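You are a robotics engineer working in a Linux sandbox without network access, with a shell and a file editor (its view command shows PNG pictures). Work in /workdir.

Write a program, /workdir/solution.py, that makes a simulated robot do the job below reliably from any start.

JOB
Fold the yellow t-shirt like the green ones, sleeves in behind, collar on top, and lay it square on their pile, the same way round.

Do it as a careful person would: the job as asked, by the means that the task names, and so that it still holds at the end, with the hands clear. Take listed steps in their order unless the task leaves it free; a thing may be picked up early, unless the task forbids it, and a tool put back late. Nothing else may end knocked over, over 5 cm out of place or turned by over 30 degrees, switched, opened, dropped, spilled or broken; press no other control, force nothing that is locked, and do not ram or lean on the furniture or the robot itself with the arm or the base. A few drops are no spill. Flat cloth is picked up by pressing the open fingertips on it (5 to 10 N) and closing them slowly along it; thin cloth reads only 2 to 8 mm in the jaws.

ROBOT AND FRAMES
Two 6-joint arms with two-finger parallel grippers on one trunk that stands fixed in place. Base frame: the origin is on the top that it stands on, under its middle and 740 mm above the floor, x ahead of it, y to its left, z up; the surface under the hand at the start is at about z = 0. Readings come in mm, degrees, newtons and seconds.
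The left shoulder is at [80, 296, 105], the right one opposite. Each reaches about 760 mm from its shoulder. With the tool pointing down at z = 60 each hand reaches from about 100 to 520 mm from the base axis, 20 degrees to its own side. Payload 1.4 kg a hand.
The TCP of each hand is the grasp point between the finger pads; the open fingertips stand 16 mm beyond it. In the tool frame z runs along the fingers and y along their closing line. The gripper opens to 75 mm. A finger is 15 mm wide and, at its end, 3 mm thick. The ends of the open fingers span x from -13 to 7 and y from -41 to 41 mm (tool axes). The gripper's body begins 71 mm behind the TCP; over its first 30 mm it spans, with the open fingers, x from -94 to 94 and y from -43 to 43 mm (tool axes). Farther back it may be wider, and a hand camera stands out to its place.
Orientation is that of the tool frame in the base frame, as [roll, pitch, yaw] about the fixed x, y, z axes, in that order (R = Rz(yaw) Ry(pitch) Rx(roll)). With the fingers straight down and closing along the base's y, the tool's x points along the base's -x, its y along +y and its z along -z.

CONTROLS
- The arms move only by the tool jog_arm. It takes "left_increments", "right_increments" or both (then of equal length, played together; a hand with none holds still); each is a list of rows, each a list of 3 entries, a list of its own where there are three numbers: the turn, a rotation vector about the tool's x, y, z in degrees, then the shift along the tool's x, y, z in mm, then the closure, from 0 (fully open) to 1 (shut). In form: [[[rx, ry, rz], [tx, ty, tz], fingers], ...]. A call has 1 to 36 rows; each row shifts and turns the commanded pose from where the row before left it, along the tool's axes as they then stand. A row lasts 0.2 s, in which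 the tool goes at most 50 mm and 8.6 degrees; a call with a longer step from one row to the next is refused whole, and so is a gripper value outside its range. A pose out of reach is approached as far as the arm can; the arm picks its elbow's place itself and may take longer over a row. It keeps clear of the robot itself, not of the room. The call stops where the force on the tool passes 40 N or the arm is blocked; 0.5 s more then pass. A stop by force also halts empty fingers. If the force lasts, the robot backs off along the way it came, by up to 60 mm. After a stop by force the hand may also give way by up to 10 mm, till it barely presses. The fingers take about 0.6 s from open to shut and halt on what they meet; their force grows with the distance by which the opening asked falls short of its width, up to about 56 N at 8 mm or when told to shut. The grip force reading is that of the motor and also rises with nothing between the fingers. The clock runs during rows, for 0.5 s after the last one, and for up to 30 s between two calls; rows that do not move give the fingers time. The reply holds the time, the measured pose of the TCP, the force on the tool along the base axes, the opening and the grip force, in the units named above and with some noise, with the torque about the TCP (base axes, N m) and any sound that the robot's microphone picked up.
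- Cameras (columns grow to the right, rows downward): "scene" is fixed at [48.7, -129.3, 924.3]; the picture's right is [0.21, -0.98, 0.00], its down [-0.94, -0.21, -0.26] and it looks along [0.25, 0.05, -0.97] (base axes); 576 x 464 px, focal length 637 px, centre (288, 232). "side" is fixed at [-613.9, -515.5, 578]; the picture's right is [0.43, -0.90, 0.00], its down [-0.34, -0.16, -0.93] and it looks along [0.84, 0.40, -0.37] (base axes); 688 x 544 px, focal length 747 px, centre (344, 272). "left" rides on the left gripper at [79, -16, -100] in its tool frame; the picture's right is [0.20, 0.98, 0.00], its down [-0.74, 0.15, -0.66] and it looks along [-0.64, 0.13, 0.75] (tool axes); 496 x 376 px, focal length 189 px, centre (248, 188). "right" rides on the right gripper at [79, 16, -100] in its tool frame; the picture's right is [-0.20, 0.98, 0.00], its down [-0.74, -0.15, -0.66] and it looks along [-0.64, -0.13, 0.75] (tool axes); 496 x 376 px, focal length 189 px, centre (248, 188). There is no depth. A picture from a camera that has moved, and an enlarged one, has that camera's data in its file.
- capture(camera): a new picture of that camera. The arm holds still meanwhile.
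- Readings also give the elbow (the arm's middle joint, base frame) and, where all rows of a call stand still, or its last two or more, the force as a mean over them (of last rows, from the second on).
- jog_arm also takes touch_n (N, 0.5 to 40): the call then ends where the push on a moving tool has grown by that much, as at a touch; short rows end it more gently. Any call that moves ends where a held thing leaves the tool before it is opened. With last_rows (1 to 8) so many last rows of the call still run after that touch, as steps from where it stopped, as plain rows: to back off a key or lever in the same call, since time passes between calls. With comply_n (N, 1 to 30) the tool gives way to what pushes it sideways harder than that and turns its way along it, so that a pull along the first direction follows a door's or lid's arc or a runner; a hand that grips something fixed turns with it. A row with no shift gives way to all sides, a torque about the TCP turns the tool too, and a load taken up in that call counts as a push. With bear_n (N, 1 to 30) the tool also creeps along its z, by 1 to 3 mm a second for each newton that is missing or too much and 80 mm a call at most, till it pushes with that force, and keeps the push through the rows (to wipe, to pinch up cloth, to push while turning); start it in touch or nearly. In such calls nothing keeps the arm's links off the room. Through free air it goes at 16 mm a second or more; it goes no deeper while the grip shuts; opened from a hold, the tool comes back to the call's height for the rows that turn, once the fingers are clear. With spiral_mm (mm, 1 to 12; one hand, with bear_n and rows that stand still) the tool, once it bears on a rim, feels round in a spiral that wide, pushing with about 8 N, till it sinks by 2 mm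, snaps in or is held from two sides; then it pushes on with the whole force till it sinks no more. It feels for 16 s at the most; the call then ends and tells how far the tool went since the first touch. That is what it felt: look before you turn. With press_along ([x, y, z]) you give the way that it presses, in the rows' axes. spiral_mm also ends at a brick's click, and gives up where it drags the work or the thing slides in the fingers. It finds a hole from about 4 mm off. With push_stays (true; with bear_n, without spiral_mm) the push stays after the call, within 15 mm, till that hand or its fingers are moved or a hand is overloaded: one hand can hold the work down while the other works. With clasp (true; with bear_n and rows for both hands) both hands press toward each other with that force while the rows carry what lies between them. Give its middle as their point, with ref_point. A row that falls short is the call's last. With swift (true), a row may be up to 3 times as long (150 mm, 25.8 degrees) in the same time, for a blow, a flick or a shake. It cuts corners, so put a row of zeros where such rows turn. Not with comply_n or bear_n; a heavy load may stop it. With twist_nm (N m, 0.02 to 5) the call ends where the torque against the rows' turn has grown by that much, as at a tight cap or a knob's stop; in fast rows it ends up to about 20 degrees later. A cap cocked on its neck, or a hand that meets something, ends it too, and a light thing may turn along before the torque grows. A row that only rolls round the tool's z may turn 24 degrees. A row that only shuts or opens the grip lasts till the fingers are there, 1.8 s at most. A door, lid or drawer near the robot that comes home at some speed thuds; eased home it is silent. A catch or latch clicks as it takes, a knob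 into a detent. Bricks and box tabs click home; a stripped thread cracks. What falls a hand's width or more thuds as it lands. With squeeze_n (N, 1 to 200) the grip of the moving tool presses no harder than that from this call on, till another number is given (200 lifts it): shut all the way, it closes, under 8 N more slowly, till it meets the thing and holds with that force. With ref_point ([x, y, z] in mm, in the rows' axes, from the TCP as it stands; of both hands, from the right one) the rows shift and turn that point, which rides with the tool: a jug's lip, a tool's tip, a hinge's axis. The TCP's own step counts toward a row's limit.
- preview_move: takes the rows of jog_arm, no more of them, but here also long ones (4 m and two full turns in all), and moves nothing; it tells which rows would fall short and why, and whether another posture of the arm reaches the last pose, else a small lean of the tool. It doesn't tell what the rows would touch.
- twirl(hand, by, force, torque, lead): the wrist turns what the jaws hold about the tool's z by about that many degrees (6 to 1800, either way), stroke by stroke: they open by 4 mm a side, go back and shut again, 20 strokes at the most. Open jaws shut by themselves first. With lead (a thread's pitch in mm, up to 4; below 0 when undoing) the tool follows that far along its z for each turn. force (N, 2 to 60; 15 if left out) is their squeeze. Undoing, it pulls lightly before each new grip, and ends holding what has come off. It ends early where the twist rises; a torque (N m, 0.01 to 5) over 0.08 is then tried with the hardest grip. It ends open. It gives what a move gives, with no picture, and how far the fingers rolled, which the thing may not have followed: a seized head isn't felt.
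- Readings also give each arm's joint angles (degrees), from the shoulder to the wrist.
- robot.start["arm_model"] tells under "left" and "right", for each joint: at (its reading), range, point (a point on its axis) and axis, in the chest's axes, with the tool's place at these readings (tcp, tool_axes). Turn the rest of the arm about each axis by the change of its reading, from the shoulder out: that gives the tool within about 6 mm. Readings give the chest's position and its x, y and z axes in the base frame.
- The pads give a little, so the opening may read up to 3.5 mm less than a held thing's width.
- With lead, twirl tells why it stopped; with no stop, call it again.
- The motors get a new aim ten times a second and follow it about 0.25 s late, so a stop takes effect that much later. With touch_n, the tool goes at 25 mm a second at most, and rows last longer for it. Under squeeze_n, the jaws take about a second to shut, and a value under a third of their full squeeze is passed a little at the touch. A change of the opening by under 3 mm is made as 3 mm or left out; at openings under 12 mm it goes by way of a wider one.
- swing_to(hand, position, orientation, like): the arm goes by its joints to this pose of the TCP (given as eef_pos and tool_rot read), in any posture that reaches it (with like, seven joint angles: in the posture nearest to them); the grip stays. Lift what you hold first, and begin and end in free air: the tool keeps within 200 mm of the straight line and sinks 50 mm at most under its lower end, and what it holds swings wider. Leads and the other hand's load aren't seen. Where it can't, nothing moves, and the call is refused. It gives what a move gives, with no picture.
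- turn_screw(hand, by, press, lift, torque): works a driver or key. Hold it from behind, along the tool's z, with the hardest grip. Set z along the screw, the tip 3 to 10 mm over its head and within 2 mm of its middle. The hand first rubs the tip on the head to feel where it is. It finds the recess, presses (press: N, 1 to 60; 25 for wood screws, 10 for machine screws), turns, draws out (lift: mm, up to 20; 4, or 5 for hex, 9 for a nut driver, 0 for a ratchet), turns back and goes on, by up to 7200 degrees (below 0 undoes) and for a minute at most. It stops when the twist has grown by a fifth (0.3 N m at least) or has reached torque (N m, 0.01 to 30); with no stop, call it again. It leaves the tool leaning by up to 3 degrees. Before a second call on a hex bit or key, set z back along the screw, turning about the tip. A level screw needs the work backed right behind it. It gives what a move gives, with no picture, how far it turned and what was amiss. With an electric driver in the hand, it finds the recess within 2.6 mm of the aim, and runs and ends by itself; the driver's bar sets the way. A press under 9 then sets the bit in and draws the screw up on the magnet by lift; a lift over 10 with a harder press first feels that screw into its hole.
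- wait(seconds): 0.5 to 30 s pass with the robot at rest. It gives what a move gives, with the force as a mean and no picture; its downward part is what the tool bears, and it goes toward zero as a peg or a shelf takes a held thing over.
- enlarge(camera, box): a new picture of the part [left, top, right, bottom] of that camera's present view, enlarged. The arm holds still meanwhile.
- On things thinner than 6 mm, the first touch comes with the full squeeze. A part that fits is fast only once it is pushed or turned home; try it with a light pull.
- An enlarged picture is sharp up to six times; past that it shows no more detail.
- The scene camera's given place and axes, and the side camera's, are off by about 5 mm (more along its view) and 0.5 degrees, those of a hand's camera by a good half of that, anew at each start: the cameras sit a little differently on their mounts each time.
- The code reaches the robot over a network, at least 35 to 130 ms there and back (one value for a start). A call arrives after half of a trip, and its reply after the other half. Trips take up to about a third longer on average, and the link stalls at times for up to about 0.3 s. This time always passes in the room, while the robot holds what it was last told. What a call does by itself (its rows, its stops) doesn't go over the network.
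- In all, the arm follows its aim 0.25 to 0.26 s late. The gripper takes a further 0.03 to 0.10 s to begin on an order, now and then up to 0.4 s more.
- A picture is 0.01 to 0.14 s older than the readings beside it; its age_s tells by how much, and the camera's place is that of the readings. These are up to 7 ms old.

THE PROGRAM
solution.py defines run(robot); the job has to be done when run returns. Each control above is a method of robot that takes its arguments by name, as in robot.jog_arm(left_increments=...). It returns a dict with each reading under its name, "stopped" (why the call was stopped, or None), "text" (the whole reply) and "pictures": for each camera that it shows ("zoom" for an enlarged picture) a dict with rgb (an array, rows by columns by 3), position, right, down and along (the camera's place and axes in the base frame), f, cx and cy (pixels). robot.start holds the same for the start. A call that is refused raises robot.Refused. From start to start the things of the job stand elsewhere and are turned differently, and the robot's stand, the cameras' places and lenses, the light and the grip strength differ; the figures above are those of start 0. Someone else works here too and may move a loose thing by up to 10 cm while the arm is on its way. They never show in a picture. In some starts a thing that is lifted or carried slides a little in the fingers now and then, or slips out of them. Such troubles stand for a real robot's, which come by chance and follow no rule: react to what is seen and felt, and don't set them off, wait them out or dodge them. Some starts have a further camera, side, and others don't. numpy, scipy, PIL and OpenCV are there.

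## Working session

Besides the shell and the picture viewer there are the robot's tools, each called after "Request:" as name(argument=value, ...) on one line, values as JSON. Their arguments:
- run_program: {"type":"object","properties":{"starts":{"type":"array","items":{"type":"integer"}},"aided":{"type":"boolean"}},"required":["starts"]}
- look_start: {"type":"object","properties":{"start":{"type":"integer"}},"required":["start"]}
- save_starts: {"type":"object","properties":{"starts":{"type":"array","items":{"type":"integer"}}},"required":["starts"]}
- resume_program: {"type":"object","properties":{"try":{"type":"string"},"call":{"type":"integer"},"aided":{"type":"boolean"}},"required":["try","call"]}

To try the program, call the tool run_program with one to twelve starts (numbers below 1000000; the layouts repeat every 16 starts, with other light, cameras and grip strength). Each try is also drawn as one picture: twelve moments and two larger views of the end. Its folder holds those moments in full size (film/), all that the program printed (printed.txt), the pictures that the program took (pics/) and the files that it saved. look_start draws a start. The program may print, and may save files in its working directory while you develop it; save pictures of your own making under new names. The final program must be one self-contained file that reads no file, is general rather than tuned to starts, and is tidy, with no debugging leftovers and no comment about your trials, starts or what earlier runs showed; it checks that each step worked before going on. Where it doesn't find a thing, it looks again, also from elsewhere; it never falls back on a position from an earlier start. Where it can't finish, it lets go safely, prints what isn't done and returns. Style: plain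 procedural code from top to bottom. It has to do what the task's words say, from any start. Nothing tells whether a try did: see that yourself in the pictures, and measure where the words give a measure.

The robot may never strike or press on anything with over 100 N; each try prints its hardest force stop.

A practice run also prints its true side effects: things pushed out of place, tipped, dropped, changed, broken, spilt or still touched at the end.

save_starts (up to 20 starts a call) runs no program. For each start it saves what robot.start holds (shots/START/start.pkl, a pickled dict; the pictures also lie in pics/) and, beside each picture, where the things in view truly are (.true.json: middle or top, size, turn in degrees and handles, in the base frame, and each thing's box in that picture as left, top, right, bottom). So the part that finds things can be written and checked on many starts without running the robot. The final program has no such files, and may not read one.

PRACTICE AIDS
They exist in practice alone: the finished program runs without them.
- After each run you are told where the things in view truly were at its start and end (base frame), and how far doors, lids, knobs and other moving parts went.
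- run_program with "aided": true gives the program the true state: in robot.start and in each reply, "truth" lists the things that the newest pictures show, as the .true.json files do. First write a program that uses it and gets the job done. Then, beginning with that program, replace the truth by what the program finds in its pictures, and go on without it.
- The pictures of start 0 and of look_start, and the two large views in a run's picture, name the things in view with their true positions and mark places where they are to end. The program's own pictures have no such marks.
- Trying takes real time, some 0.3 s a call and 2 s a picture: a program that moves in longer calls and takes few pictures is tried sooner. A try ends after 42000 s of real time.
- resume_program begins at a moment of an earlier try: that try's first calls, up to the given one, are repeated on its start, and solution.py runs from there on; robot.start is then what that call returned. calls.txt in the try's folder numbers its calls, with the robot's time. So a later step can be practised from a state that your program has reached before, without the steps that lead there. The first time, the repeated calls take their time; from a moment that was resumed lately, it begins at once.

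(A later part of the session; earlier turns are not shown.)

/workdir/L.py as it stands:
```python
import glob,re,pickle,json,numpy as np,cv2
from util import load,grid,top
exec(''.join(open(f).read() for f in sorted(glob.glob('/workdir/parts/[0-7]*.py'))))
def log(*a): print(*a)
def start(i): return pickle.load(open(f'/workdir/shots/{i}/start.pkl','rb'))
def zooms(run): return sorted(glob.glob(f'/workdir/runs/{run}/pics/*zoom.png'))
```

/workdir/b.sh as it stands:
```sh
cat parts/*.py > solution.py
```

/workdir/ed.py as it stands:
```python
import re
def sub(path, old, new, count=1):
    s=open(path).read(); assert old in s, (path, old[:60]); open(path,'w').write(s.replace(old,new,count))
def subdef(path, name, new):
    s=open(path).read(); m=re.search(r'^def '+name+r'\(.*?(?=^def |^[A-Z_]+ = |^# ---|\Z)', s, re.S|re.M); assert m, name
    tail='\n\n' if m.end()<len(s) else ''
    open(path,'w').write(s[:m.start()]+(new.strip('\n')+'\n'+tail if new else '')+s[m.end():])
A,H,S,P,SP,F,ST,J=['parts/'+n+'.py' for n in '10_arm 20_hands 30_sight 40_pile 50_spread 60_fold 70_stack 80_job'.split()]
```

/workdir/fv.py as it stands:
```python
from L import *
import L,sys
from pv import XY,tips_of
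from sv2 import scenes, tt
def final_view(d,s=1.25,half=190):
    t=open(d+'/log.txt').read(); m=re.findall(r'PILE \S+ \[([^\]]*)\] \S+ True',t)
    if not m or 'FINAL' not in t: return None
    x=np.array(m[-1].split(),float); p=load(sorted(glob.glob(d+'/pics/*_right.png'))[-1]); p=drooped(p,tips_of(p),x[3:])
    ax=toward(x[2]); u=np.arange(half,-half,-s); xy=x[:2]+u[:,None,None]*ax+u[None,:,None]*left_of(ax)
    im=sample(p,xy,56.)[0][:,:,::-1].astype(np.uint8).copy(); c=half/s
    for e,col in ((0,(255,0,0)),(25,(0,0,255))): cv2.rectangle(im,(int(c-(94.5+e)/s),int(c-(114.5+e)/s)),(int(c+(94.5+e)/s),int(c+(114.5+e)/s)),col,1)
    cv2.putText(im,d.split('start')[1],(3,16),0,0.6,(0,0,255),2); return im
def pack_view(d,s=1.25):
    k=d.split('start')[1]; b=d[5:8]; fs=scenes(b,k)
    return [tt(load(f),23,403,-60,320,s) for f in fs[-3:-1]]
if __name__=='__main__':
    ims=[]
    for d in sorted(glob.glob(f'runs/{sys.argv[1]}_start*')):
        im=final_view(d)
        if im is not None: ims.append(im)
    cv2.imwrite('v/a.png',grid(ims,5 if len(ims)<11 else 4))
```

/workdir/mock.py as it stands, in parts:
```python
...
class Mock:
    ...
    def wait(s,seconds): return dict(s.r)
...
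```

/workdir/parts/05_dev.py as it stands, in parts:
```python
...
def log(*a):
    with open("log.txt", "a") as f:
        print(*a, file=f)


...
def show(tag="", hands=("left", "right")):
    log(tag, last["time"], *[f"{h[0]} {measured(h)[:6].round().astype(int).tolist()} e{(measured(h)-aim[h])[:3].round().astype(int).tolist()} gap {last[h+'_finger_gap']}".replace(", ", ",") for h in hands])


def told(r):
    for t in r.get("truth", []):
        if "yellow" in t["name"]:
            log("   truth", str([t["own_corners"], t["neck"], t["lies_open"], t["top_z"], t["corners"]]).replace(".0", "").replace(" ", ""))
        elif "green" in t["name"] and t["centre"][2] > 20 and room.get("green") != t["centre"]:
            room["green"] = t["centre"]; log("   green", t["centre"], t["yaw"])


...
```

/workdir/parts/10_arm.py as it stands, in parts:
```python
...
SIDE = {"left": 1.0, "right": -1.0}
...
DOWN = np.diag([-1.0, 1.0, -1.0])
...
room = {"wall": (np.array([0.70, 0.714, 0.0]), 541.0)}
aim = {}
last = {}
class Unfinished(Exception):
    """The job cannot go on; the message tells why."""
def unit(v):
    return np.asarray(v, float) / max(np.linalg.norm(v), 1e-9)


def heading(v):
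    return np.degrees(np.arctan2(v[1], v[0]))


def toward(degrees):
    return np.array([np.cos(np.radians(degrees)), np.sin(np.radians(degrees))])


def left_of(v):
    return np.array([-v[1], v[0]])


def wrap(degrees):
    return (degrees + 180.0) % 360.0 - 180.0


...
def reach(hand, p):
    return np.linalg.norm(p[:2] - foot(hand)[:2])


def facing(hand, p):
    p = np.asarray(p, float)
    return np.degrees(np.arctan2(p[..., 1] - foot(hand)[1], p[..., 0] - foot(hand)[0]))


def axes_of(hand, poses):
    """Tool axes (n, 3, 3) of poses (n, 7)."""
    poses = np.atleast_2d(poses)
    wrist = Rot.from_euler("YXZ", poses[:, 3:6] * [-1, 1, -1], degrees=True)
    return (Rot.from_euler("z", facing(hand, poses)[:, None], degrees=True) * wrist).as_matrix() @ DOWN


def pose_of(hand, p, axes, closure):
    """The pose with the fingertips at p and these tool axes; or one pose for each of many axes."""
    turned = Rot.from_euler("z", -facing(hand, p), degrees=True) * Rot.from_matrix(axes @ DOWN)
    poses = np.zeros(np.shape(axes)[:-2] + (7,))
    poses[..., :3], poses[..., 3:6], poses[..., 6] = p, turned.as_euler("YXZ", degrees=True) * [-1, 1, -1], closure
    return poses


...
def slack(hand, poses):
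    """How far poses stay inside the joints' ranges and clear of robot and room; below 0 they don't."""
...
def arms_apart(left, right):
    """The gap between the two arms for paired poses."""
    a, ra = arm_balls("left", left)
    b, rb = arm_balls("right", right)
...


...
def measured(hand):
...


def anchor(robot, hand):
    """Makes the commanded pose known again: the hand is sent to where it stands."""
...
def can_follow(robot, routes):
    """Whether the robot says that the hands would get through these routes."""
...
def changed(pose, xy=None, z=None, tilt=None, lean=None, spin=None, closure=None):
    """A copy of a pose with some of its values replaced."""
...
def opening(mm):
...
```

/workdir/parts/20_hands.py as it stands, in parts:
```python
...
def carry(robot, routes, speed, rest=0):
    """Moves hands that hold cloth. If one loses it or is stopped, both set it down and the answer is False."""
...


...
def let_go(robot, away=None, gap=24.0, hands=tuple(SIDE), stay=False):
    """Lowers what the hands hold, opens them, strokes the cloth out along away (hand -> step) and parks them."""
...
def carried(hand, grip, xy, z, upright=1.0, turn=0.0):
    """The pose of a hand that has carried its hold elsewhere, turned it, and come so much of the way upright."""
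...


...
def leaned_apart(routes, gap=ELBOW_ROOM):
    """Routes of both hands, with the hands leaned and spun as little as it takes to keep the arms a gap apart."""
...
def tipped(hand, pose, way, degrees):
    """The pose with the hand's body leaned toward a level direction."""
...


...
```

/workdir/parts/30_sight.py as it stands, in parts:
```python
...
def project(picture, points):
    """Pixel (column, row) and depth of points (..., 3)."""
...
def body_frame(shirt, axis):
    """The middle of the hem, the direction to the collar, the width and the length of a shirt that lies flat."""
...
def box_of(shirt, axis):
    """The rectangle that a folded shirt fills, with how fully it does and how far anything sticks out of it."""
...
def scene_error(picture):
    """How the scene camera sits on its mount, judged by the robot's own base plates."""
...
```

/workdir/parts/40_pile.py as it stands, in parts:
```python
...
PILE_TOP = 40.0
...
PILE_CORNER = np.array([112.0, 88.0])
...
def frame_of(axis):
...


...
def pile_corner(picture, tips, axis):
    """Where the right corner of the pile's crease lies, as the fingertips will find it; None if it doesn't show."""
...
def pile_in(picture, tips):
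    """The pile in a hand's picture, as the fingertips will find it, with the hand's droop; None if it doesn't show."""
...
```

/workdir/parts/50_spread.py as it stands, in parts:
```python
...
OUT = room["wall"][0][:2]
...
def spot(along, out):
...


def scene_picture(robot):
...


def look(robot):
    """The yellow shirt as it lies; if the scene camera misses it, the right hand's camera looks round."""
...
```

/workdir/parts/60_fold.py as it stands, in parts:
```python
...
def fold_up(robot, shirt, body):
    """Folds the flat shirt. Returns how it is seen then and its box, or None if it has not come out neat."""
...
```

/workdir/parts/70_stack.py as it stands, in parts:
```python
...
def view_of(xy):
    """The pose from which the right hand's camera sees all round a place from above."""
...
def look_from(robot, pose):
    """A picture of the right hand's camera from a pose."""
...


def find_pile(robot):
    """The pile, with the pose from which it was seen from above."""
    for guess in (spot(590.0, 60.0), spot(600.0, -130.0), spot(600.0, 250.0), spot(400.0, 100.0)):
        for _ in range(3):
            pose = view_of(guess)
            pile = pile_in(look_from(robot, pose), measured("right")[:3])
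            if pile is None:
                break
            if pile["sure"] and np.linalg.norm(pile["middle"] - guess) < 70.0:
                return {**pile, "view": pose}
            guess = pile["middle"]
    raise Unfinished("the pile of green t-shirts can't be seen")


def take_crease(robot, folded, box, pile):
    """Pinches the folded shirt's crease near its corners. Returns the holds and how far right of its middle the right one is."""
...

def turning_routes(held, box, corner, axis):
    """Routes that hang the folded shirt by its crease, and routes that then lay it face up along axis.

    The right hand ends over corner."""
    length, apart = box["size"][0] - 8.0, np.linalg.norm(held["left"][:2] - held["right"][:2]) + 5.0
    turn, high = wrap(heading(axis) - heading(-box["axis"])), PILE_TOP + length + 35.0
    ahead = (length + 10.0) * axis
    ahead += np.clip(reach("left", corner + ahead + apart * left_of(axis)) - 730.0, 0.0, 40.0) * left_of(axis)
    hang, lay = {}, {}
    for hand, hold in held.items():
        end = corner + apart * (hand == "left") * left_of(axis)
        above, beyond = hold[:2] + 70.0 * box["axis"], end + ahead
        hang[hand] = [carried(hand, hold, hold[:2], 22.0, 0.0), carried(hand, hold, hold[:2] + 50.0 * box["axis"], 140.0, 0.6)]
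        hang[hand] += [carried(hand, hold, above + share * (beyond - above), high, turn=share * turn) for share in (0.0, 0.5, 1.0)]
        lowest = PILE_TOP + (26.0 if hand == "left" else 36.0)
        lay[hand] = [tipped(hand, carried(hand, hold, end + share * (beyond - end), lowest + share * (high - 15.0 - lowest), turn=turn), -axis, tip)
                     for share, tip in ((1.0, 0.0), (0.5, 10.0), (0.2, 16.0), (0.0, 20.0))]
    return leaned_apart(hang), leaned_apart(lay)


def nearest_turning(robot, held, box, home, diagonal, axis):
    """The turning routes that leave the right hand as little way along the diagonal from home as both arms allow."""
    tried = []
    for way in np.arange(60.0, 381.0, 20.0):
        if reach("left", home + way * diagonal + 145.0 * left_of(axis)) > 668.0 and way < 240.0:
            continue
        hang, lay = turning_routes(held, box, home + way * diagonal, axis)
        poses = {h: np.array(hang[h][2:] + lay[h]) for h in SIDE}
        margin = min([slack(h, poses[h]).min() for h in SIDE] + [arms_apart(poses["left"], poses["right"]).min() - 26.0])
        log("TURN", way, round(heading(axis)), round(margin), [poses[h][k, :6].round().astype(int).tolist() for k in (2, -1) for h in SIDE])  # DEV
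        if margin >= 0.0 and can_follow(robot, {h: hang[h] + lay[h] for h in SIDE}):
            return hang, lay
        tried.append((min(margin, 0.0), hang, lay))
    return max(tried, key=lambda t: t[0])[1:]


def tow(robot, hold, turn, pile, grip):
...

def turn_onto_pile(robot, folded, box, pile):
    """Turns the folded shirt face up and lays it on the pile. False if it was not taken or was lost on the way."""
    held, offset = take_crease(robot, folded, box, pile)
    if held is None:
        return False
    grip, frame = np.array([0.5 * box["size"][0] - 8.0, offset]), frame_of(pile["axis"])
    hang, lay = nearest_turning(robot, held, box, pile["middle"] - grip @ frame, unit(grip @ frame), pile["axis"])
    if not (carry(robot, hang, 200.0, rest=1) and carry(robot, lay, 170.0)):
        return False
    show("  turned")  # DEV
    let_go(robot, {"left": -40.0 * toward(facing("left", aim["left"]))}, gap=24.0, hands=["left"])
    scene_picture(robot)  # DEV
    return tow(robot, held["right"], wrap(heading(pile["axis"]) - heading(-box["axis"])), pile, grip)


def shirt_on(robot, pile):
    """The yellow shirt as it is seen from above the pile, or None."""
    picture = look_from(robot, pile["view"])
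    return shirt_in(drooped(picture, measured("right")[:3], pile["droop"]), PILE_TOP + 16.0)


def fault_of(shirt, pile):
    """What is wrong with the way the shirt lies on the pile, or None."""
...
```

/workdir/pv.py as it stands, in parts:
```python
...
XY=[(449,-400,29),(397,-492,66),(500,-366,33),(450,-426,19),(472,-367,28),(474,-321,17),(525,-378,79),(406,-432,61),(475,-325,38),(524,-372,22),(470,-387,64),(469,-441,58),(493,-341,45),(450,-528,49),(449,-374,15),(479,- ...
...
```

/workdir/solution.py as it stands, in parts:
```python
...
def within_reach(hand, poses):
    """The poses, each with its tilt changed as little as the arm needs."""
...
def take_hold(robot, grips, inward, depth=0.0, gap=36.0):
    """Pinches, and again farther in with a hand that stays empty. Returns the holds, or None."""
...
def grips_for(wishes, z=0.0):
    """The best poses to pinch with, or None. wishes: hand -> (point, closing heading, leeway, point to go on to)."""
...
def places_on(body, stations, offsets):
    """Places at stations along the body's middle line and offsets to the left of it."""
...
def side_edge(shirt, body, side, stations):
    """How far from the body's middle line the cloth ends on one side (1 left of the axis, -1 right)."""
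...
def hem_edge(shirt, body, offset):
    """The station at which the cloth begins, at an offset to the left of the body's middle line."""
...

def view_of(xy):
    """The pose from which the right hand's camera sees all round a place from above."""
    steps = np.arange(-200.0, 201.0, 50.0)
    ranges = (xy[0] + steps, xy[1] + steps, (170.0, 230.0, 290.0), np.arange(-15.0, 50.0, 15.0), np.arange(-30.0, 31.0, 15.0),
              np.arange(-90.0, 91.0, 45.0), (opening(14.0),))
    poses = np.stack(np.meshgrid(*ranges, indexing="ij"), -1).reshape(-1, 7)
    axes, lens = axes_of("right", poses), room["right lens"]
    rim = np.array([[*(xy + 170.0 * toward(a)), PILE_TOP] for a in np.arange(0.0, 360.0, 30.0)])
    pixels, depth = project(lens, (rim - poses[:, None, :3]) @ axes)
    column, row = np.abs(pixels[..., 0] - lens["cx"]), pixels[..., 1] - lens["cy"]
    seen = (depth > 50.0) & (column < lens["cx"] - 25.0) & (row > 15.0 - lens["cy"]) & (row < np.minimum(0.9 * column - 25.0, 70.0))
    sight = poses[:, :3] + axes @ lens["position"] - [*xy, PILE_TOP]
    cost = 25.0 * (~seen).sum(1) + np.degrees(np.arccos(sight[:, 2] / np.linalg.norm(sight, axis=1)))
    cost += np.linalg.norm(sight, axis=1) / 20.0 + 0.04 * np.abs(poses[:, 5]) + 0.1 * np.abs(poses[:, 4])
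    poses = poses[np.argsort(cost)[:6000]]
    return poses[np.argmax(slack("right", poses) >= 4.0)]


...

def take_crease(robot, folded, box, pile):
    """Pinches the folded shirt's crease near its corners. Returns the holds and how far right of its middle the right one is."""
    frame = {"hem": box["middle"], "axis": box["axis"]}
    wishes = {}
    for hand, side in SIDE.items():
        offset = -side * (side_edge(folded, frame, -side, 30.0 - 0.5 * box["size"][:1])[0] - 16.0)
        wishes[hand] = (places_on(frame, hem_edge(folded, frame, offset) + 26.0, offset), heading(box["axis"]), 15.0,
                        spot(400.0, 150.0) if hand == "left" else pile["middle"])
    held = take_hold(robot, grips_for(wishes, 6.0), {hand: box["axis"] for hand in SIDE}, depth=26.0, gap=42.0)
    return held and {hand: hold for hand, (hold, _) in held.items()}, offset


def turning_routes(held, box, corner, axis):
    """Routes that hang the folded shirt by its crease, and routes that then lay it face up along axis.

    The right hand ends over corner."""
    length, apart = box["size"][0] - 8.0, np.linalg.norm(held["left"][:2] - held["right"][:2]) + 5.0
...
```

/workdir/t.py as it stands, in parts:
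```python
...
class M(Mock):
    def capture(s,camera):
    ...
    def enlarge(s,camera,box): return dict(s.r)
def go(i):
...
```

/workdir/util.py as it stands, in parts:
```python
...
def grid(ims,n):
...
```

```bash
cd /workdir && cp -r parts parts_019 && python - <<'E'
from ed import *
subdef(ST,'find_pile','''
def over_pile(pile, xy, height):
    """The pose in which the right hand holds the shirt's crease above the pile."""
    axes = Rot.from_euler("z", heading(pile["axis"]) - 90.0, degrees=True).as_matrix() @ DOWN
    return tipped("right", pose_of("right", np.array([*xy, PILE_TOP + height]), axes, 1.0), -PILE_CORNER @ frame_of(pile["axis"]), 25.0)


def set_right(robot, pile):
    """The pile's middle as the right hand finds it from close above the corner that it will go to."""
    to_middle = PILE_CORNER @ frame_of(pile["axis"])
    picture = look_from(robot, changed(over_pile(pile, pile["middle"] - 0.5 * to_middle, 50.0), closure=opening(14.0)))
    corner = pile_corner(picture, measured("right")[:3], pile["axis"])
    log("  corner", corner is not None and (frame_of(pile["axis"]) @ (corner + to_middle - pile["middle"])).round())  # DEV
    return corner + to_middle if corner is not None and np.linalg.norm(corner + to_middle - pile["middle"]) < 45.0 else pile["middle"]


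def find_pile(robot):
    """The pile, with the pose from which it was seen from above."""
    for guess in (spot(590.0, 60.0), spot(600.0, -130.0), spot(600.0, 250.0), spot(400.0, 100.0)):
        for _ in range(3):
            pose = view_of(guess)
            pile = pile_in(look_from(robot, pose), measured("right")[:3])
            if pile is None:
                break
            if pile["sure"] and np.linalg.norm(pile["middle"] - guess) < 70.0:
                return {**pile, "view": pose, "target": set_right(robot, pile)}
            guess = pile["middle"]
    raise Unfinished("the pile of green t-shirts can't be seen")
''')
subdef(ST,'turning_routes','''
def reaching(xy, z, normal):
    """The most upright pose in which the left hand holds cloth that faces along a normal."""
    tilts = np.arange(30.0, 121.0, 3.0)
    poses = np.array([[*xy, z, tilt, 0.0, 0.0, 1.0] for tilt in tilts])
    local = normal @ axes_of("left", poses)
    poses[:, 5] = np.degrees(np.arctan2(-local[:, 0], local[:, 1]))
    return poses[np.argmax(np.minimum(slack("left", poses), 0.0))]


def turning_routes(held, box, corner, axis):
    """Routes that hang the folded shirt by its crease, and routes that then lay it face up along axis.

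    The right hand ends over corner."""
    length, apart = box["size"][0] - 8.0, np.linalg.norm(held["left"][:2] - held["right"][:2]) + 5.0
    turn, high = wrap(heading(axis) - heading(-box["axis"])), PILE_TOP + length + 25.0
    ahead = (length + 10.0) * axis
    ahead += np.clip(reach("left", corner + ahead + apart * left_of(axis)) - 755.0, 0.0, 40.0) * left_of(axis)
    hang, lay = {}, {}
    for hand, hold in held.items():
        end = corner + apart * (hand == "left") * left_of(axis)
        above, beyond = hold[:2] + 70.0 * box["axis"], end + ahead
        hang[hand] = [carried(hand, hold, hold[:2], 22.0, 0.0), carried(hand, hold, hold[:2] + 50.0 * box["axis"], 140.0, 0.6)]
        hang[hand] += [carried(hand, hold, above + share * (beyond - above), high, turn=share * turn) for share in (0.0, 0.5, 1.0)]
        lowest = PILE_TOP + 32.0
        lay[hand] = []
        for share, tip, slant in ((1.0, 0.0, 0.0), (0.5, 10.0, 25.0), (0.2, 18.0, 55.0), (0.0, 25.0, 80.0)):
            xy, z = end + share * (beyond - end), lowest + share * (high - 10.0 - lowest)
            lay[hand].append(reaching(xy, z, np.array([*toward(slant)[0] * axis, toward(slant)[1]])) if hand == "left"
                             else tipped(hand, carried(hand, hold, xy, z, turn=turn), -axis, tip))
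    hang["left"][-1] = changed(lay["left"][0], z=high)
    return leaned_apart(hang), leaned_apart(lay)
''')
subdef(ST,'nearest_turning','''
def nearest_turning(robot, held, box, home, diagonal, axis):
    """The turning routes that leave the right hand as little way along the diagonal from home as both arms allow."""
    tried = []
    for way in np.arange(0.0, 381.0, 15.0):
        if reach("left", home + way * diagonal + 145.0 * left_of(axis)) > 760.0:
            continue
        hang, lay = turning_routes(held, box, home + way * diagonal, axis)
        poses = {h: np.array(hang[h][2:] + lay[h]) for h in SIDE}
        margin = min([slack(h, poses[h]).min() for h in SIDE] + [arms_apart(poses["left"], poses["right"]).min() - 26.0])
        log("TURN", way, round(heading(axis)), round(margin), [poses[h][k, :6].round().astype(int).tolist() for k in (2, -1) for h in SIDE])  # DEV
        if margin >= 0.0 and can_follow(robot, {h: hang[h] + lay[h] for h in SIDE}):
            return hang, lay
        tried.append((min(margin, 0.0), hang, lay))
    return max(tried, key=lambda t: t[0])[1:]
''')
subdef(ST,'tow','''
def tow(robot, pile, home):
    """Draws the shirt home by the corner that the right hand holds, and lets it go."""
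    frame = frame_of(pile["axis"])  # DEV
    way = home - aim["right"][:2]
    route = [over_pile(pile, home - share * way, 44.0) for share in (0.8, 0.2)] if np.linalg.norm(way) > 40.0 else []
    if not carry(robot, {"right": route + [over_pile(pile, home, 30.0)]}, 110.0):
        return False
    log("  tow", (frame @ (home - measured("right")[:2])).round(), measured("right")[:3].round())  # DEV
    if not carry(robot, {"right": [over_pile(pile, 2.0 * home - measured("right")[:2], 22.0)]}, 90.0):
        return False
    log("  tow", (frame @ (home - measured("right")[:2])).round(), measured("right")[:3].round())  # DEV
    let_go(robot, {"right": -16.0 * unit(PILE_CORNER @ frame_of(pile["axis"]))}, gap=24.0, hands=["right"], stay=True)
    return True
''')
subdef(ST,'turn_onto_pile','''
def turn_onto_pile(robot, folded, box, pile):
    """Turns the folded shirt face up and lays it on the pile. False if it was not taken or was lost on the way."""
    held, offset = take_crease(robot, folded, box, pile)
    if held is None:
        return False
    to_middle = np.array([0.5 * box["size"][0] - 8.0, offset]) @ frame_of(pile["axis"])
    hang, lay = nearest_turning(robot, held, box, pile["target"] - to_middle, unit(to_middle), pile["axis"])
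    if not carry(robot, hang, 200.0, rest=1):
        return False
    peek(robot)  # DEV
    if not carry(robot, lay, 170.0):
        return False
    show("  turned")  # DEV
    peek(robot)  # DEV
    let_go(robot, {"left": -40.0 * toward(facing("left", aim["left"]))}, gap=24.0, hands=["left"])
    scene_picture(robot)  # DEV
    return tow(robot, pile, pile["target"] - to_middle)
''')
open('parts/05_dev.py','a').write('''def peek(robot):
    pass


''')
open('x_res.py','w').write('''

CAP = 9999.0
def peek(robot):
    p = 0.5 * (aim["left"][:3] + aim["right"][:3]); p[2] = max(p[2] - 110, 60)
    cam = "side" if room.get("side") else None
    if cam:
        u, z = project(room["side"], p); r = 230 * room["side"]["f"] / z
        told(robot.enlarge(camera="side", box=[int(max(0, u[0] - r)), int(max(0, u[1] - r)), int(min(688, u[0] + r)), int(min(544, u[1] + r))]))
    robot.capture(camera="left")


def begin(robot):
    last.update(robot.wait(seconds=0.5))
    for hand in SIDE:
        anchor(robot, hand)
    room["lenient"] = True
    room["scene error"] = scene_error(robot.capture(camera="scene")["pictures"]["scene"])
    try: room["side"] = robot.capture(camera="side")["pictures"]["side"]
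    except Exception: pass
    axes, picture = axes_of("right", aim["right"])[0], robot.capture(camera="right")["pictures"]["right"]
    room["right lens"] = {**picture, "position": (np.asarray(picture["position"], float) - aim["right"][:3]) @ axes,
                          **{k: np.asarray(picture[k], float) @ axes for k in ("right", "down", "along")}}


def run(robot):
    begin(robot)
    shirt = look(robot)
    if shirt["area"] > 100000:
        folded = fold_up(robot, shirt, body_frame(shirt, -OUT))
    else:
        folded = shirt, box_of(shirt, -OUT)
    pile = find_pile(robot)
    turn_onto_pile(robot, *folded, pile)
    log("FAULT", fault_of(shirt_on(robot, pile), pile))
    let_go(robot)
''')
E
sh b.sh && python t.py 'REACH,ARMS,NO GRIP,UNFIN,TURN,BAD' 0 1 2 3 5 6 7 9 10 11 12 13 15 2>&1 | grep -v "^ARMS 2\|BAD" | cut -c1-200 | tail -60
```

```text
The t-shirt lies folded on the pile.
== 0 T 132.2 cpu 4.1
TURN 0.0 29 1 [[525, -278, 283, 93, 0, -1], [593, -404, 283, 50, 11, 49], [325, -388, 72, 69, 0, 79], [393, -513, 72, 13, 22, 31]]
The t-shirt lies folded on the pile.
== 1 T 134.2 cpu 4.1
TURN 135.0 66 1 [[364, -216, 283, 72, 4, -12], [494, -274, 283, 38, 11, 10], [271, -424, 72, 79, -13, 95], [401, -483, 72, 1, 25, -5]]
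The t-shirt lies folded on the pile.
== 2 T 130.0 cpu 3.9
TURN 0.0 33 0 [[565, -238, 283, 93, 0, 0], [643, -357, 283, 56, 12, 49], [375, -363, 72, 66, 0, 79], [452, -481, 72, 14, 21, 33]]
The t-shirt lies folded on the pile.
== 3 T 129.0 cpu 3.9
TURN 0.0 19 1 [[536, -288, 283, 102, 0, -3], [582, -424, 283, 48, 4, 58], [330, -390, 72, 69, 0, 79], [375, -526, 72, 15, 20, 38]]
The t-shirt lies folded on the pile.
== 5 T 129.0 cpu 3.9
TURN 0.0 17 0 [[571, -213, 282, 87, 0, 2], [613, -350, 282, 49, 5, 67], [355, -280, 72, 45, 0, 77], [397, -417, 72, 21, 14, 56]]
The t-shirt lies folded on the pile.
== 6 T 132.0 cpu 4.0
TURN 105.0 79 0 [[443, -146, 282, 60, 0, -23], [583, -173, 282, 53, 15, 4], [400, -369, 72, 75, 0, 83], [540, -396, 72, 21, 25, -1]]
The t-shirt lies folded on the pile.
== 7 T 134.6 cpu 4.2
TURN 75.0 61 0 [[400, -214, 283, 72, 2, -9], [524, -283, 283, 40, 10, 12], [289, -413, 72, 71, -14, 87], [413, -482, 72, 1, 25, 0]]
The t-shirt lies folded on the pile.
== 9 T 130.2 cpu 4.1
TURN 0.0 22 0 [[600, -230, 283, 102, 0, -4], [655, -364, 283, 58, 9, 61], [400, -343, 72, 66, 0, 79], [455, -476, 72, 18, 18, 46]]
The t-shirt lies folded on the pile.
== 10 T 130.0 cpu 4.0
TURN 60.0 64 0 [[456, -184, 283, 66, 0, -12], [583, -246, 283, 52, 15, 12], [356, -388, 72, 75, 0, 82], [483, -450, 72, 9, 25, 6]]
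The t-shirt lies folded on the pile.
== 11 T 133.0 cpu 4.2
TURN 90.0 58 0 [[475, -208, 282, 72, 0, -7], [596, -284, 282, 51, 14, 16], [355, -400, 72, 81, 0, 82], [476, -476, 72, 10, 25, 10]]
The t-shirt lies folded on the pile.
== 12 T 129.8 cpu 4.0
TURN 0.0 45 0 [[531, -202, 283, 88, 0, 0], [631, -303, 283, 58, 14, 44], [370, -363, 72, 66, 0, 79], [470, -463, 72, 10, 23, 26]]
The t-shirt lies folded on the pile.
== 13 T 136.2 cpu 4.1
TURN 165.0 49 1 [[505, -226, 283, 78, 0, -2], [613, -321, 283, 53, 12, 21], [355, -397, 72, 78, 0, 81], [462, -492, 72, 10, 24, 16]]
The t-shirt lies folded on the pile.
== 15 T 130.6 cpu 4.1
TURN 0.0 50 1 [[505, -223, 282, 78, 0, -2], [615, -315, 282, 56, 12, 19], [359, -396, 72, 78, 0, 81], [468, -489, 72, 10, 24, 14]]
```

```bash
cd /workdir && cat parts/*.py x_res.py > solution.py
```

```text
(no output)
```

Request:
resume_program(try="019_start32", call=74, aided=true)

```text
start 32: the program ran to its end; ended at 164 s after 33 calls; force stops 0; side effects: none; picture: runs/020_start32/film.png
truly, at the start (base frame, mm): yellow stamped t-shirt middle [228.0, -173.0, 30.0], its own corners (two of the hem, then the upper outer ends) [[195.0, -189.0, 2.0], [161.0, -141.0, 2.0], [174.0, -181.0, 23.0], [252.0, -148.0, 2.0]], the middle of its top edge [207.0, -104.0, 2.0], 21% lying open; folded green t-shirt middle [449.0, -400.0, 31.0], turned -61.0 degrees; folded green t-shirt middle [455.0, -392.0, 10.0], turned -63.0 degrees
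truly, at the end (base frame, mm): yellow stamped t-shirt middle [443.0, -422.0, 54.0], its own corners (two of the hem, then the upper outer ends) [[492.0, -343.0, 47.0], [508.0, -480.0, 2.0], [470.0, -469.0, 59.0], [460.0, -312.0, 47.0]], the middle of its top edge [561.0, -373.0, 43.0], 31% lying open; folded green t-shirt middle [449.0, -400.0, 31.0], turned -60.0 degrees; folded green t-shirt middle [455.0, -392.0, 10.0], turned -63.0 degrees
```

```bash
cd /workdir && cat runs/020_start32/log.txt | cut -c1-220; cat > rv.py <<'E'
from L import *
import sys,json
from pv import XY
from fv import final_view
from sv2 import scenes,tt
def local(d):
    k=int(d.split('start')[1]); x,y,h=XY[k%16]; F=frame_of(toward(h)); L=open(d+'/log.txt').read().split('\n')
    i=[j for j,l in enumerate(L) if 'turned' in l]
    if not i: return
    for l in L[i[0]:]:
        if 'truth' in l:
            t=json.loads(l.split('truth')[1]); loc=lambda p:[*(F@(np.array(p[:2])-[x,y])).round().astype(int).tolist(),p[2]]
            print(k,'own',[loc(p) for p in t[0]],'neck',loc(t[1]),'top',t[3],'cor',[loc(p)[:2] for p in t[4]])
def view(d,n=4):
    fs=sorted(glob.glob(d+'/pics/*zoom.png'))[-n:]+sorted(glob.glob(d+'/pics/*left.png'))[-2:]+sorted(glob.glob(d+'/pics/*right.png'))[-1:]
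    ims=[cv2.resize(cv2.imread(f),(500,420)) for f in fs]
    f=final_view(d,0.9)
    if f is not None: ims.append(cv2.resize(f,(420,420)))
    cv2.imwrite('v/a.png',grid(ims,3)); local(d)
E
python - <<'E'
from rv import *
view('runs/020_start32')
E
```

```text
   truth [[[201,-110,20],[195,-114,38],[293,-58,11],[193,-22,12]],[173,-134,2],0.26,59,[[219,-187,4],[375,-54,11],[261,76,13],[117,-60,11]]]
   green [449.0, -400.0, 31.0] -61.0
   truth [[[201,-110,20],[195,-114,38],[293,-58,11],[193,-22,12]],[173,-134,2],0.26,59,[[219,-187,4],[375,-54,11],[261,76,13],[117,-60,11]]]
PILE 129.9 [ 471.1 -392.4   28.4    0.2   -3.2   16.4] 1.5 True
   truth [[[201,-110,20],[195,-114,38],[293,-58,11],[193,-22,12]],[173,-134,2],0.26,59,[[219,-187,4],[375,-54,11],[261,76,13],[117,-60,11]]]
  corner [-13.   2.]
  hover 136.3 l [269,70,31,8,0,-3] e[-7,5,5] gap 40.9 r [360,-41,33,-2,39,87] e[-6,0,7] gap 42.2
  edge left 2.5 [277.  61.  10.]
  edge right 9.5 [366. -39.  15.]
  pinch 139.9 l [272,53,9,11,1,-2] e[11,1,17] gap 8.4 r [358,-43,14,4,43,92] e[6,14,21] gap 7.8
TURN 0.0 28 1 [[531, -278, 276, 93, 0, -1], [597, -400, 276, 50, 12, 49], [336, -383, 72, 69, 0, 79], [402, -505, 72, 13, 21, 32]]
  preview []
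   truth [[[537,-304,93],[560,-451,93],[594,-387,192],[532,-277,125]],[598,-347,65],0.11,282,[[550,-451,99],[640,-439,94],[569,-253,76],[486,-298,110]]]
  turned 148.4 l [340,-382,90,70,-1,76] e[4,1,18] gap 3.7 r [395,-496,65,9,21,34] e[-7,9,-7] gap 7.1
   truth [[[493,-344,48],[502,-479,2],[464,-463,60],[464,-310,48]],[560,-371,43],0.3,102,[[388,-518,51],[574,-473,19],[503,-278,53],[325,-382,82]]]
   truth [[[493,-343,48],[504,-479,2],[466,-464,60],[464,-309,47]],[560,-371,43],0.3,97,[[390,-521,51],[574,-471,15],[502,-278,51],[331,-372,70]]]
  tow [-3.  6.] [ 408. -509.   69.]
  tow [ 1. -6.] [ 398. -500.   62.]
   truth [[[492,-343,47],[508,-480,2],[470,-469,59],[460,-312,47]],[561,-373,43],0.31,91,[[404,-533,48],[591,-417,27],[500,-281,54],[326,-387,73]]]
BOX 161.1 [ 471. -403.] 28 [231. 184.] 0.97 10
FINAL [ -5. -10.] 0 [231. 184.]
FAULT None
32 own [[66, 28, 48], [8, -95, 2], [-17, -62, 60], [57, 71, 48]] neck [111, -28, 43] top 102 cor [[-111, -74], [74, -124], [106, 81], [-100, 76]]
32 own [[66, 29, 48], [10, -96, 2], [-16, -64, 60], [57, 72, 47]] neck [111, -28, 43] top 97 cor [[-110, -77], [75, -123], [106, 81], [-90, 82]]
32 own [[65, 29, 47], [13, -99, 2], [-15, -71, 59], [52, 72, 47]] neck [111, -31, 43] top 91 cor [[-104, -95], [116, -84], [102, 79], [-101, 71]]
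```

View /workdir/v/a.png

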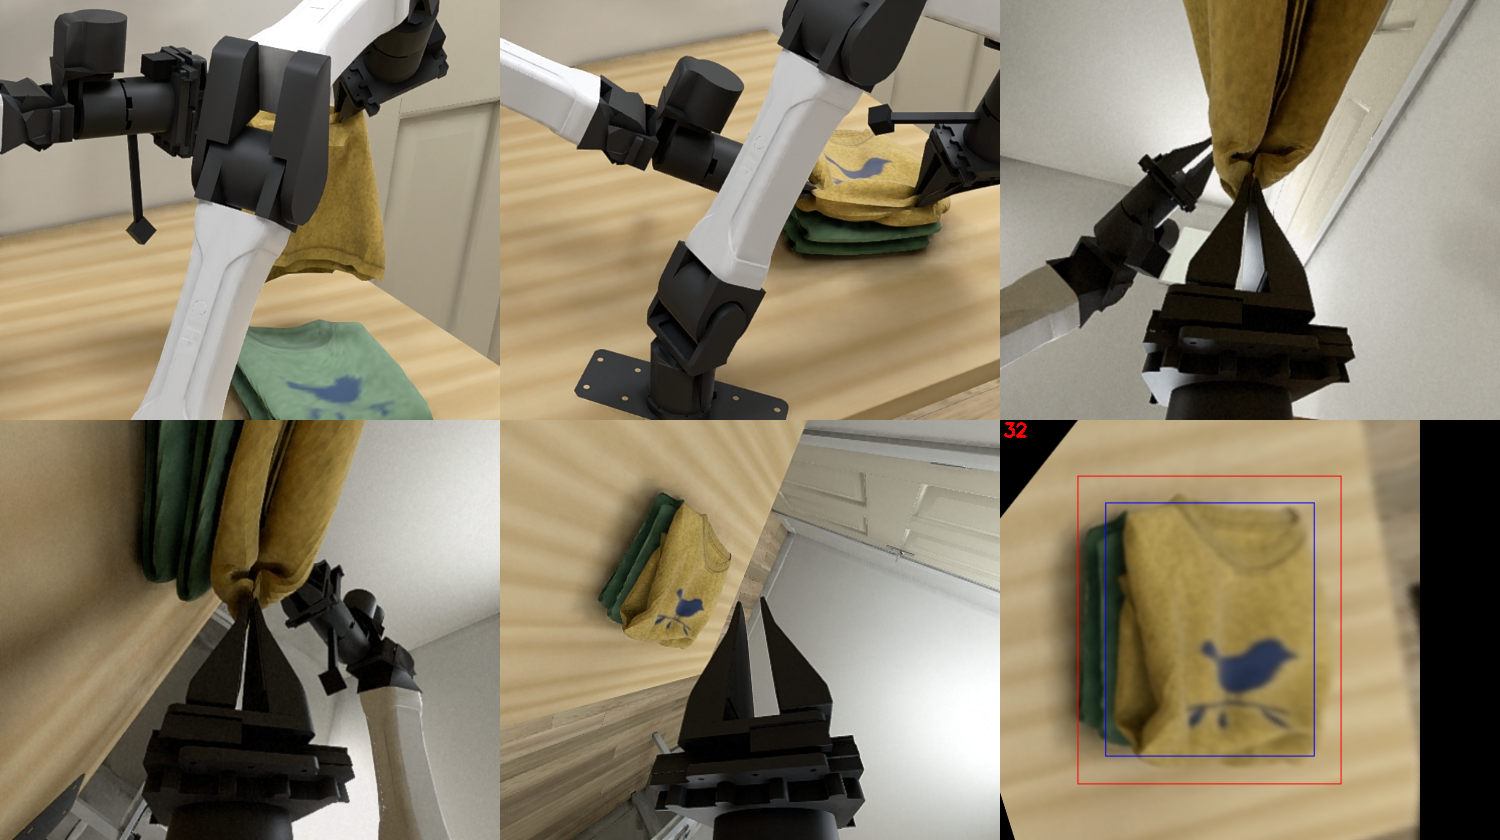

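```bash
cd /workdir && grep -A1 "  flat" runs/019_start3[2349]/log.txt | grep -h flat | head -3; for k in 32 34 39 42; do grep -B1 "  flat" runs/019_start$k/log.txt | grep truth | tail -1; done; python - <<'E'
from ed import *
subdef(ST,'take_crease','''
def take_crease(robot, folded, box, pile):
    """Pinches the folded shirt's crease near its corners.

    Returns for each hand its pose, and its place on the shirt: toward the collar from the middle, and toward the left hand."""
    frame = {"hem": box["middle"], "axis": box["axis"]}
    wishes, edges = {}, {}
    for hand, side in SIDE.items():
        offset = -side * (side_edge(folded, frame, -side, 30.0 - 0.5 * box["size"][:1])[0] - 15.0)
        edges[hand] = np.array([hem_edge(folded, frame, offset), -offset])
        wishes[hand] = (places_on(frame, edges[hand][0] + CREASE_HOLD, offset), heading(box["axis"]), 15.0,
                        spot(400.0, 150.0) if hand == "left" else pile["middle"])
    held = take_hold(robot, grips_for(wishes, 6.0), {hand: box["axis"] for hand in SIDE}, depth=CREASE_HOLD, gap=CREASE_HOLD + 16.0)
    log("  holds", edges, held and [d for _, d in held.values()])  # DEV
    return held and {h: (pose, edges[h] + [0.5 * (depth + CREASE_HOLD) - 18.0, 0.0]) for h, (pose, depth) in held.items()}
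''')
sub(ST,'def view_of(xy):','CREASE_HOLD = 42.0\n\n\ndef view_of(xy):')
subdef(ST,'turning_routes','''
def turning_routes(held, box, middle, axis):
    """Routes that hang the folded shirt by its crease, and routes that then lay it face up with this middle and axis."""
    length = 0.5 * box["size"][0] - held["right"][1][0]
    turn, high = wrap(heading(axis) - heading(-box["axis"])), PILE_TOP + length + 25.0
    ends = {h: middle + (place + [0.0, 12.0 * (h == "left")]) @ frame_of(axis) for h, (_, place) in held.items()}
    ahead = (length + 25.0) * axis
    ahead += np.clip(reach("left", ends["left"] + ahead) - 755.0, 0.0, 40.0) * left_of(axis)
    hang, lay = {}, {}
    for hand, (hold, _) in held.items():
        above, beyond, sag = hold[:2] + 70.0 * box["axis"], ends[hand] + ahead, 14.0 * (hand == "left")
        hang[hand] = [carried(hand, hold, hold[:2], 22.0, 0.0), carried(hand, hold, hold[:2] + 50.0 * box["axis"], 140.0, 0.6)]
        hang[hand] += [carried(hand, hold, above + s * (beyond - above), high + s * sag, turn=s * turn) for s in (0.0, 0.5, 1.0)]
        lowest = PILE_TOP + 30.0
        lay[hand] = []
        for share, rise, tip, slant in ((1.0, 1.0, 0.0, 0.0), (0.55, 0.5, 10.0, 25.0), (0.25, 0.16, 18.0, 55.0), (0.0, 0.0, 25.0, 80.0)):
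            xy, z = ends[hand] + share * ahead, lowest + rise * (high + sag - lowest)
            lay[hand].append(reaching(xy, z, np.array([*toward(slant)[0] * axis, toward(slant)[1]])) if hand == "left"
                             else tipped(hand, carried(hand, hold, xy, z, turn=turn), -axis, tip))
    hang["left"][-1] = lay["left"][0]
    return leaned_apart(hang), leaned_apart(lay)
''')
subdef(ST,'nearest_turning','''
def nearest_turning(robot, held, box, pile):
    """The turning routes that leave the shirt as little way along its diagonal from home as both arms allow."""
    frame, tried = frame_of(pile["axis"]), []
    for way in np.arange(0.0, 381.0, 15.0):
        middle = pile["target"] - way * unit(held["right"][1]) @ frame
        if reach("left", middle + held["left"][1] @ frame) > 772.0:
            continue
        hang, lay = turning_routes(held, box, middle, pile["axis"])
        poses = {h: np.array(hang[h][2:] + lay[h]) for h in SIDE}
        margin = min([slack(h, poses[h]).min() for h in SIDE] + [arms_apart(poses["left"], poses["right"]).min() - 26.0])
        log("TURN", way, round(heading(pile["axis"])), round(margin), [poses[h][k, :6].round().astype(int).tolist() for k in (2, -1) for h in SIDE])  # DEV
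        if margin >= 0.0 and can_follow(robot, {h: hang[h] + lay[h] for h in SIDE}):
            return hang, lay
        tried.append((min(margin, 0.0), hang, lay))
    return max(tried, key=lambda t: t[0])[1:]
''')
subdef(ST,'turn_onto_pile','''
def turn_onto_pile(robot, folded, box, pile):
    """Turns the folded shirt face up and lays it on the pile. False if it was not taken or was lost on the way."""
    held = take_crease(robot, folded, box, pile)
    if held is None:
        return False
    hang, lay = nearest_turning(robot, held, box, pile)
    if not carry(robot, hang, 200.0, rest=1):
        return False
    show("  hung"); peek(robot)  # DEV
    if not carry(robot, {h: route[:-1] for h, route in lay.items()}, 170.0):
        return False
    show("  turned"); peek(robot)  # DEV
    errors = {h: np.clip(measured(h)[:2] - aim[h][:2], -12.0, 12.0) for h in SIDE}
    if not carry(robot, {h: [changed(route[-1], route[-1][:2] - errors[h])] for h, route in lay.items()}, 120.0):
        return False
    show("  laid"); peek(robot)  # DEV
    let_go(robot, {"left": -40.0 * toward(facing("left", aim["left"]))}, gap=24.0, hands=["left"])
    scene_picture(robot)  # DEV
    return tow(robot, pile, pile["target"] + held["right"][1] @ frame_of(pile["axis"]))
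''')
subdef(ST,'tow','''
def tow(robot, pile, home):
    """Draws the shirt home by the corner that the right hand holds, and lets it go."""
    frame = frame_of(pile["axis"])  # DEV
    way = home - aim["right"][:2]
    if np.linalg.norm(way) > 20.0:
        if not carry(robot, {"right": [over_pile(pile, home - share * way, 40.0) for share in (0.8, 0.1)]}, 110.0):
            return False
        log("  tow", (frame @ (home - measured("right")[:2])).round(), measured("right")[:3].round())  # DEV
        if not carry(robot, {"right": [over_pile(pile, aim["right"][:2] + home - measured("right")[:2], 24.0)]}, 90.0):
            return False
    log("  tow", (frame @ (home - measured("right")[:2])).round(), measured("right")[:3].round())  # DEV
    let_go(robot, {"right": -30.0 * unit(pile["axis"] + 0.3 * left_of(pile["axis"]))}, gap=24.0, hands=["right"], stay=True)
    return True
''')
sub('x_res.py','    robot.capture(camera="left")\n','    robot.capture(camera="right")\n')
sub('x_res.py','''    log("FAULT", fault_of(shirt_on(robot, pile), pile))
''','''    look_from(robot, within_reach("right", [*(pile["middle"] - 190 * left_of(pile["axis"])), 170, 0, 0, facing("right", pile["middle"]) - heading(pile["axis"]) - 90, 0.8])[0])
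    log("FAULT", fault_of(shirt_on(robot, pile), pile))
''')
sub('rv.py',"sorted(glob.glob(d+'/pics/*left.png'))[-2:]+sorted(glob.glob(d+'/pics/*right.png'))[-1:]","sorted(glob.glob(d+'/pics/*right.png'))[-5:]")
sub('rv.py',"if 'turned' in l]","if 'hung' in l]")
E
sh b.sh && python t.py 'REACH,NO GRIP,UNFIN,TURN' 0 1 3 13 2>&1 | cut -c1-200 | tail -20; cat parts/*.py x_res.py > solution.py
```

```text
runs/019_start32/log.txt:  flat 137 319 432 9.0 [213. 429.] 45
runs/019_start33/log.txt:  flat 135 315 421 5.0 [211. 428.] 45
runs/019_start34/log.txt:  flat 133 315 426 5.0 [210. 431.] 45
   truth [[[349,252,9],[558,39,10],[353,-140,7],[136,24,1]],[156,-144,2],0.9,28,[[66,22,4],[288,-217,4],[558,39,10],[344,261,11]]]
   truth [[[341,270,2],[562,45,10],[329,-153,1],[136,35,1]],[155,-133,4],0.89,30,[[73,15,8],[292,-223,15],[562,45,10],[341,270,2]]]
   truth [[[346,273,3],[551,54,10],[362,-203,8],[130,27,1]],[156,-135,2],0.92,34,[[71,29,7],[306,-222,7],[560,52,6],[346,273,3]]]
   truth [[[338,269,9],[549,44,11],[340,-176,1],[35,92,8]],[144,-141,2],0.95,31,[[309,-230,11],[549,44,11],[338,269,9],[35,92,8]]]
solution.py:285: UserWarning: Gimbal lock detected. Setting third angle to zero since it is not possible to uniquely determine all angles.
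  return play(robot, {h: np.vstack([p] + [p[-1:]] * rest) for h, p in paths.items()})
The t-shirt lies folded on the pile.
== 0 T 130.8 cpu 4.9
TURN 0.0 29 1 [[531, -266, 279, 90, 0, 0], [607, -397, 265, 50, 11, 50], [334, -374, 70, 66, 0, 79], [410, -505, 70, 13, 21, 33]]
The t-shirt lies folded on the pile.
== 1 T 134.8 cpu 5.1
TURN 120.0 66 0 [[353, -218, 279, 60, 0, -20], [493, -278, 265, 34, 15, 8], [261, -424, 70, 81, -12, 99], [401, -484, 70, 1, 25, -5]]
The t-shirt lies folded on the pile.
== 3 T 127.6 cpu 4.9
TURN 0.0 19 1 [[552, -276, 283, 102, 0, -5], [597, -421, 269, 48, 4, 58], [345, -377, 70, 66, 0, 79], [390, -522, 70, 16, 20, 40]]
The t-shirt lies folded on the pile.
== 13 T 136.4 cpu 5.1
TURN 150.0 49 1 [[496, -222, 282, 78, 0, -2], [609, -324, 268, 52, 16, 34], [346, -393, 70, 75, 0, 81], [458, -495, 70, 10, 24, 15]]
REACH right -3.6 [329. -64.  -6.   2.  45.  83.   1.]
```

Request:
resume_program(try="019_start32", call=74, aided=true)

```text
start 32: the program ran to its end; ended at 170 s after 39 calls; force stops 0; side effects: none; picture: runs/021_start32/film.png
truly, at the start (base frame, mm): yellow stamped t-shirt middle [228.0, -173.0, 30.0], its own corners (two of the hem, then the upper outer ends) [[195.0, -189.0, 2.0], [161.0, -141.0, 2.0], [174.0, -181.0, 23.0], [252.0, -148.0, 2.0]], the middle of its top edge [207.0, -104.0, 2.0], 21% lying open; folded green t-shirt middle [449.0, -400.0, 31.0], turned -61.0 degrees; folded green t-shirt middle [455.0, -392.0, 10.0], turned -63.0 degrees
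truly, at the end (base frame, mm): yellow stamped t-shirt middle [438.0, -412.0, 58.0], its own corners (two of the hem, then the upper outer ends) [[462.0, -342.0, 45.0], [540.0, -466.0, 27.0], [473.0, -449.0, 61.0], [443.0, -328.0, 61.0]], the middle of its top edge [550.0, -351.0, 43.0], 29% lying open; folded green t-shirt middle [449.0, -400.0, 31.0], turned -61.0 degrees; folded green t-shirt middle [455.0, -392.0, 10.0], turned -63.0 degrees
```

```bash
cd /workdir && d=$(ls -d runs/* | tail -1) && grep -v truth $d/log.txt | cut -c1-220; python - <<E
from rv import *
view('$d',3)
E
```

```text
   green [449.0, -400.0, 31.0] -61.0
PILE 129.9 [ 453.6 -408.5   29.8   -3.3    0.2   11.9] 2.7 True
  corner [9. 6.]
  hover 136.3 l [260,71,27,27,2,-4] e[-9,10,1] gap 56.7 r [352,-45,35,-1,21,88] e[-8,1,9] gap 58.0
  edge left 3.5 [276.  52.  12.]
  edge right 16.5 [359. -42.  13.]
  edge left 11.5 [268.  47.  11.]
  pinch 141.8 l [258,24,11,34,3,-4] e[15,-9,19] gap 7.1 r [348,-50,10,4,23,91] e[8,18,19] gap 7.8
  holds {'left': array([-109.0678516 ,   71.84538579]), 'right': array([-105.73421147,  -68.40253688])} [np.float64(40.5), np.float64(45.5)]
TURN 0.0 30 0 [[528, -263, 268, 87, 0, 1], [609, -392, 254, 50, 11, 49], [342, -369, 70, 63, 0, 79], [423, -498, 70, 14, 21, 33]]
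  preview []
  hung 146.8 l [525,-261,254,84,0,0] e[-3,2,-15] gap 6.8 r [596,-372,250,47,13,51] e[-13,20,-4] gap 7.1
  turned 149.2 l [388,-343,122,68,-1,49] e[-1,0,20] gap 6.5 r [462,-460,113,10,14,39] e[-7,11,13] gap 7.1
  laid 150.7 l [352,-367,93,65,-1,76] e[8,1,23] gap 6.5 r [417,-488,65,8,23,36] e[-13,21,-5] gap 7.1
  tow [-3.  3.] [ 427. -499.   64.]
REACH right -18.8 [ 548. -573.  170.   21.    0. -135.    1.]
STOP None ['row 11 (row 11: joint 6 at its end (1 is at the shoulder); short by 14.0 mm and 14.0 degre'] [([536.0, -569.0, 176.0], [-13.6, 6.2, -8.5])]
BOX 166.4 [ 456. -417.] 30 [230. 210.] 0.94 12
FINAL [-2. -8.] 0 [230. 210.]
FAULT None
32 own [[113, 45, 99], [106, -98, 82], [149, -39, 184], [124, 64, 131]] neck [155, -5, 57] top 273 cor [[97, -96], [162, -99], [128, 104], [85, 103]]
32 own [[41, 46, 43], [53, -102, 24], [22, -49, 63], [45, 70, 57]] neck [125, 2, 16] top 136 cor [[-38, -84], [125, -104], [122, 74], [-32, 105]]
32 own [[42, 43, 46], [47, -104, 36], [-4, -50, 58], [35, 66, 63]] neck [115, -8, 43] top 97 cor [[-86, -71], [92, -112], [118, 63], [-89, 87]]
32 own [[39, 44, 46], [48, -102, 28], [-3, -55, 59], [30, 66, 62]] neck [112, -7, 43] top 102 cor [[-85, -82], [95, -111], [112, 62], [-101, 63]]
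32 own [[39, 44, 45], [48, -102, 27], [-3, -54, 61], [30, 66, 61]] neck [112, -6, 43] top 96 cor [[-96, -85], [97, -111], [113, 63], [-107, 69]]
32 own [[39, 44, 45], [48, -102, 27], [-3, -54, 61], [30, 66, 61]] neck [112, -6, 43] top 96 cor [[-96, -85], [97, -111], [113, 63], [-107, 69]]
```

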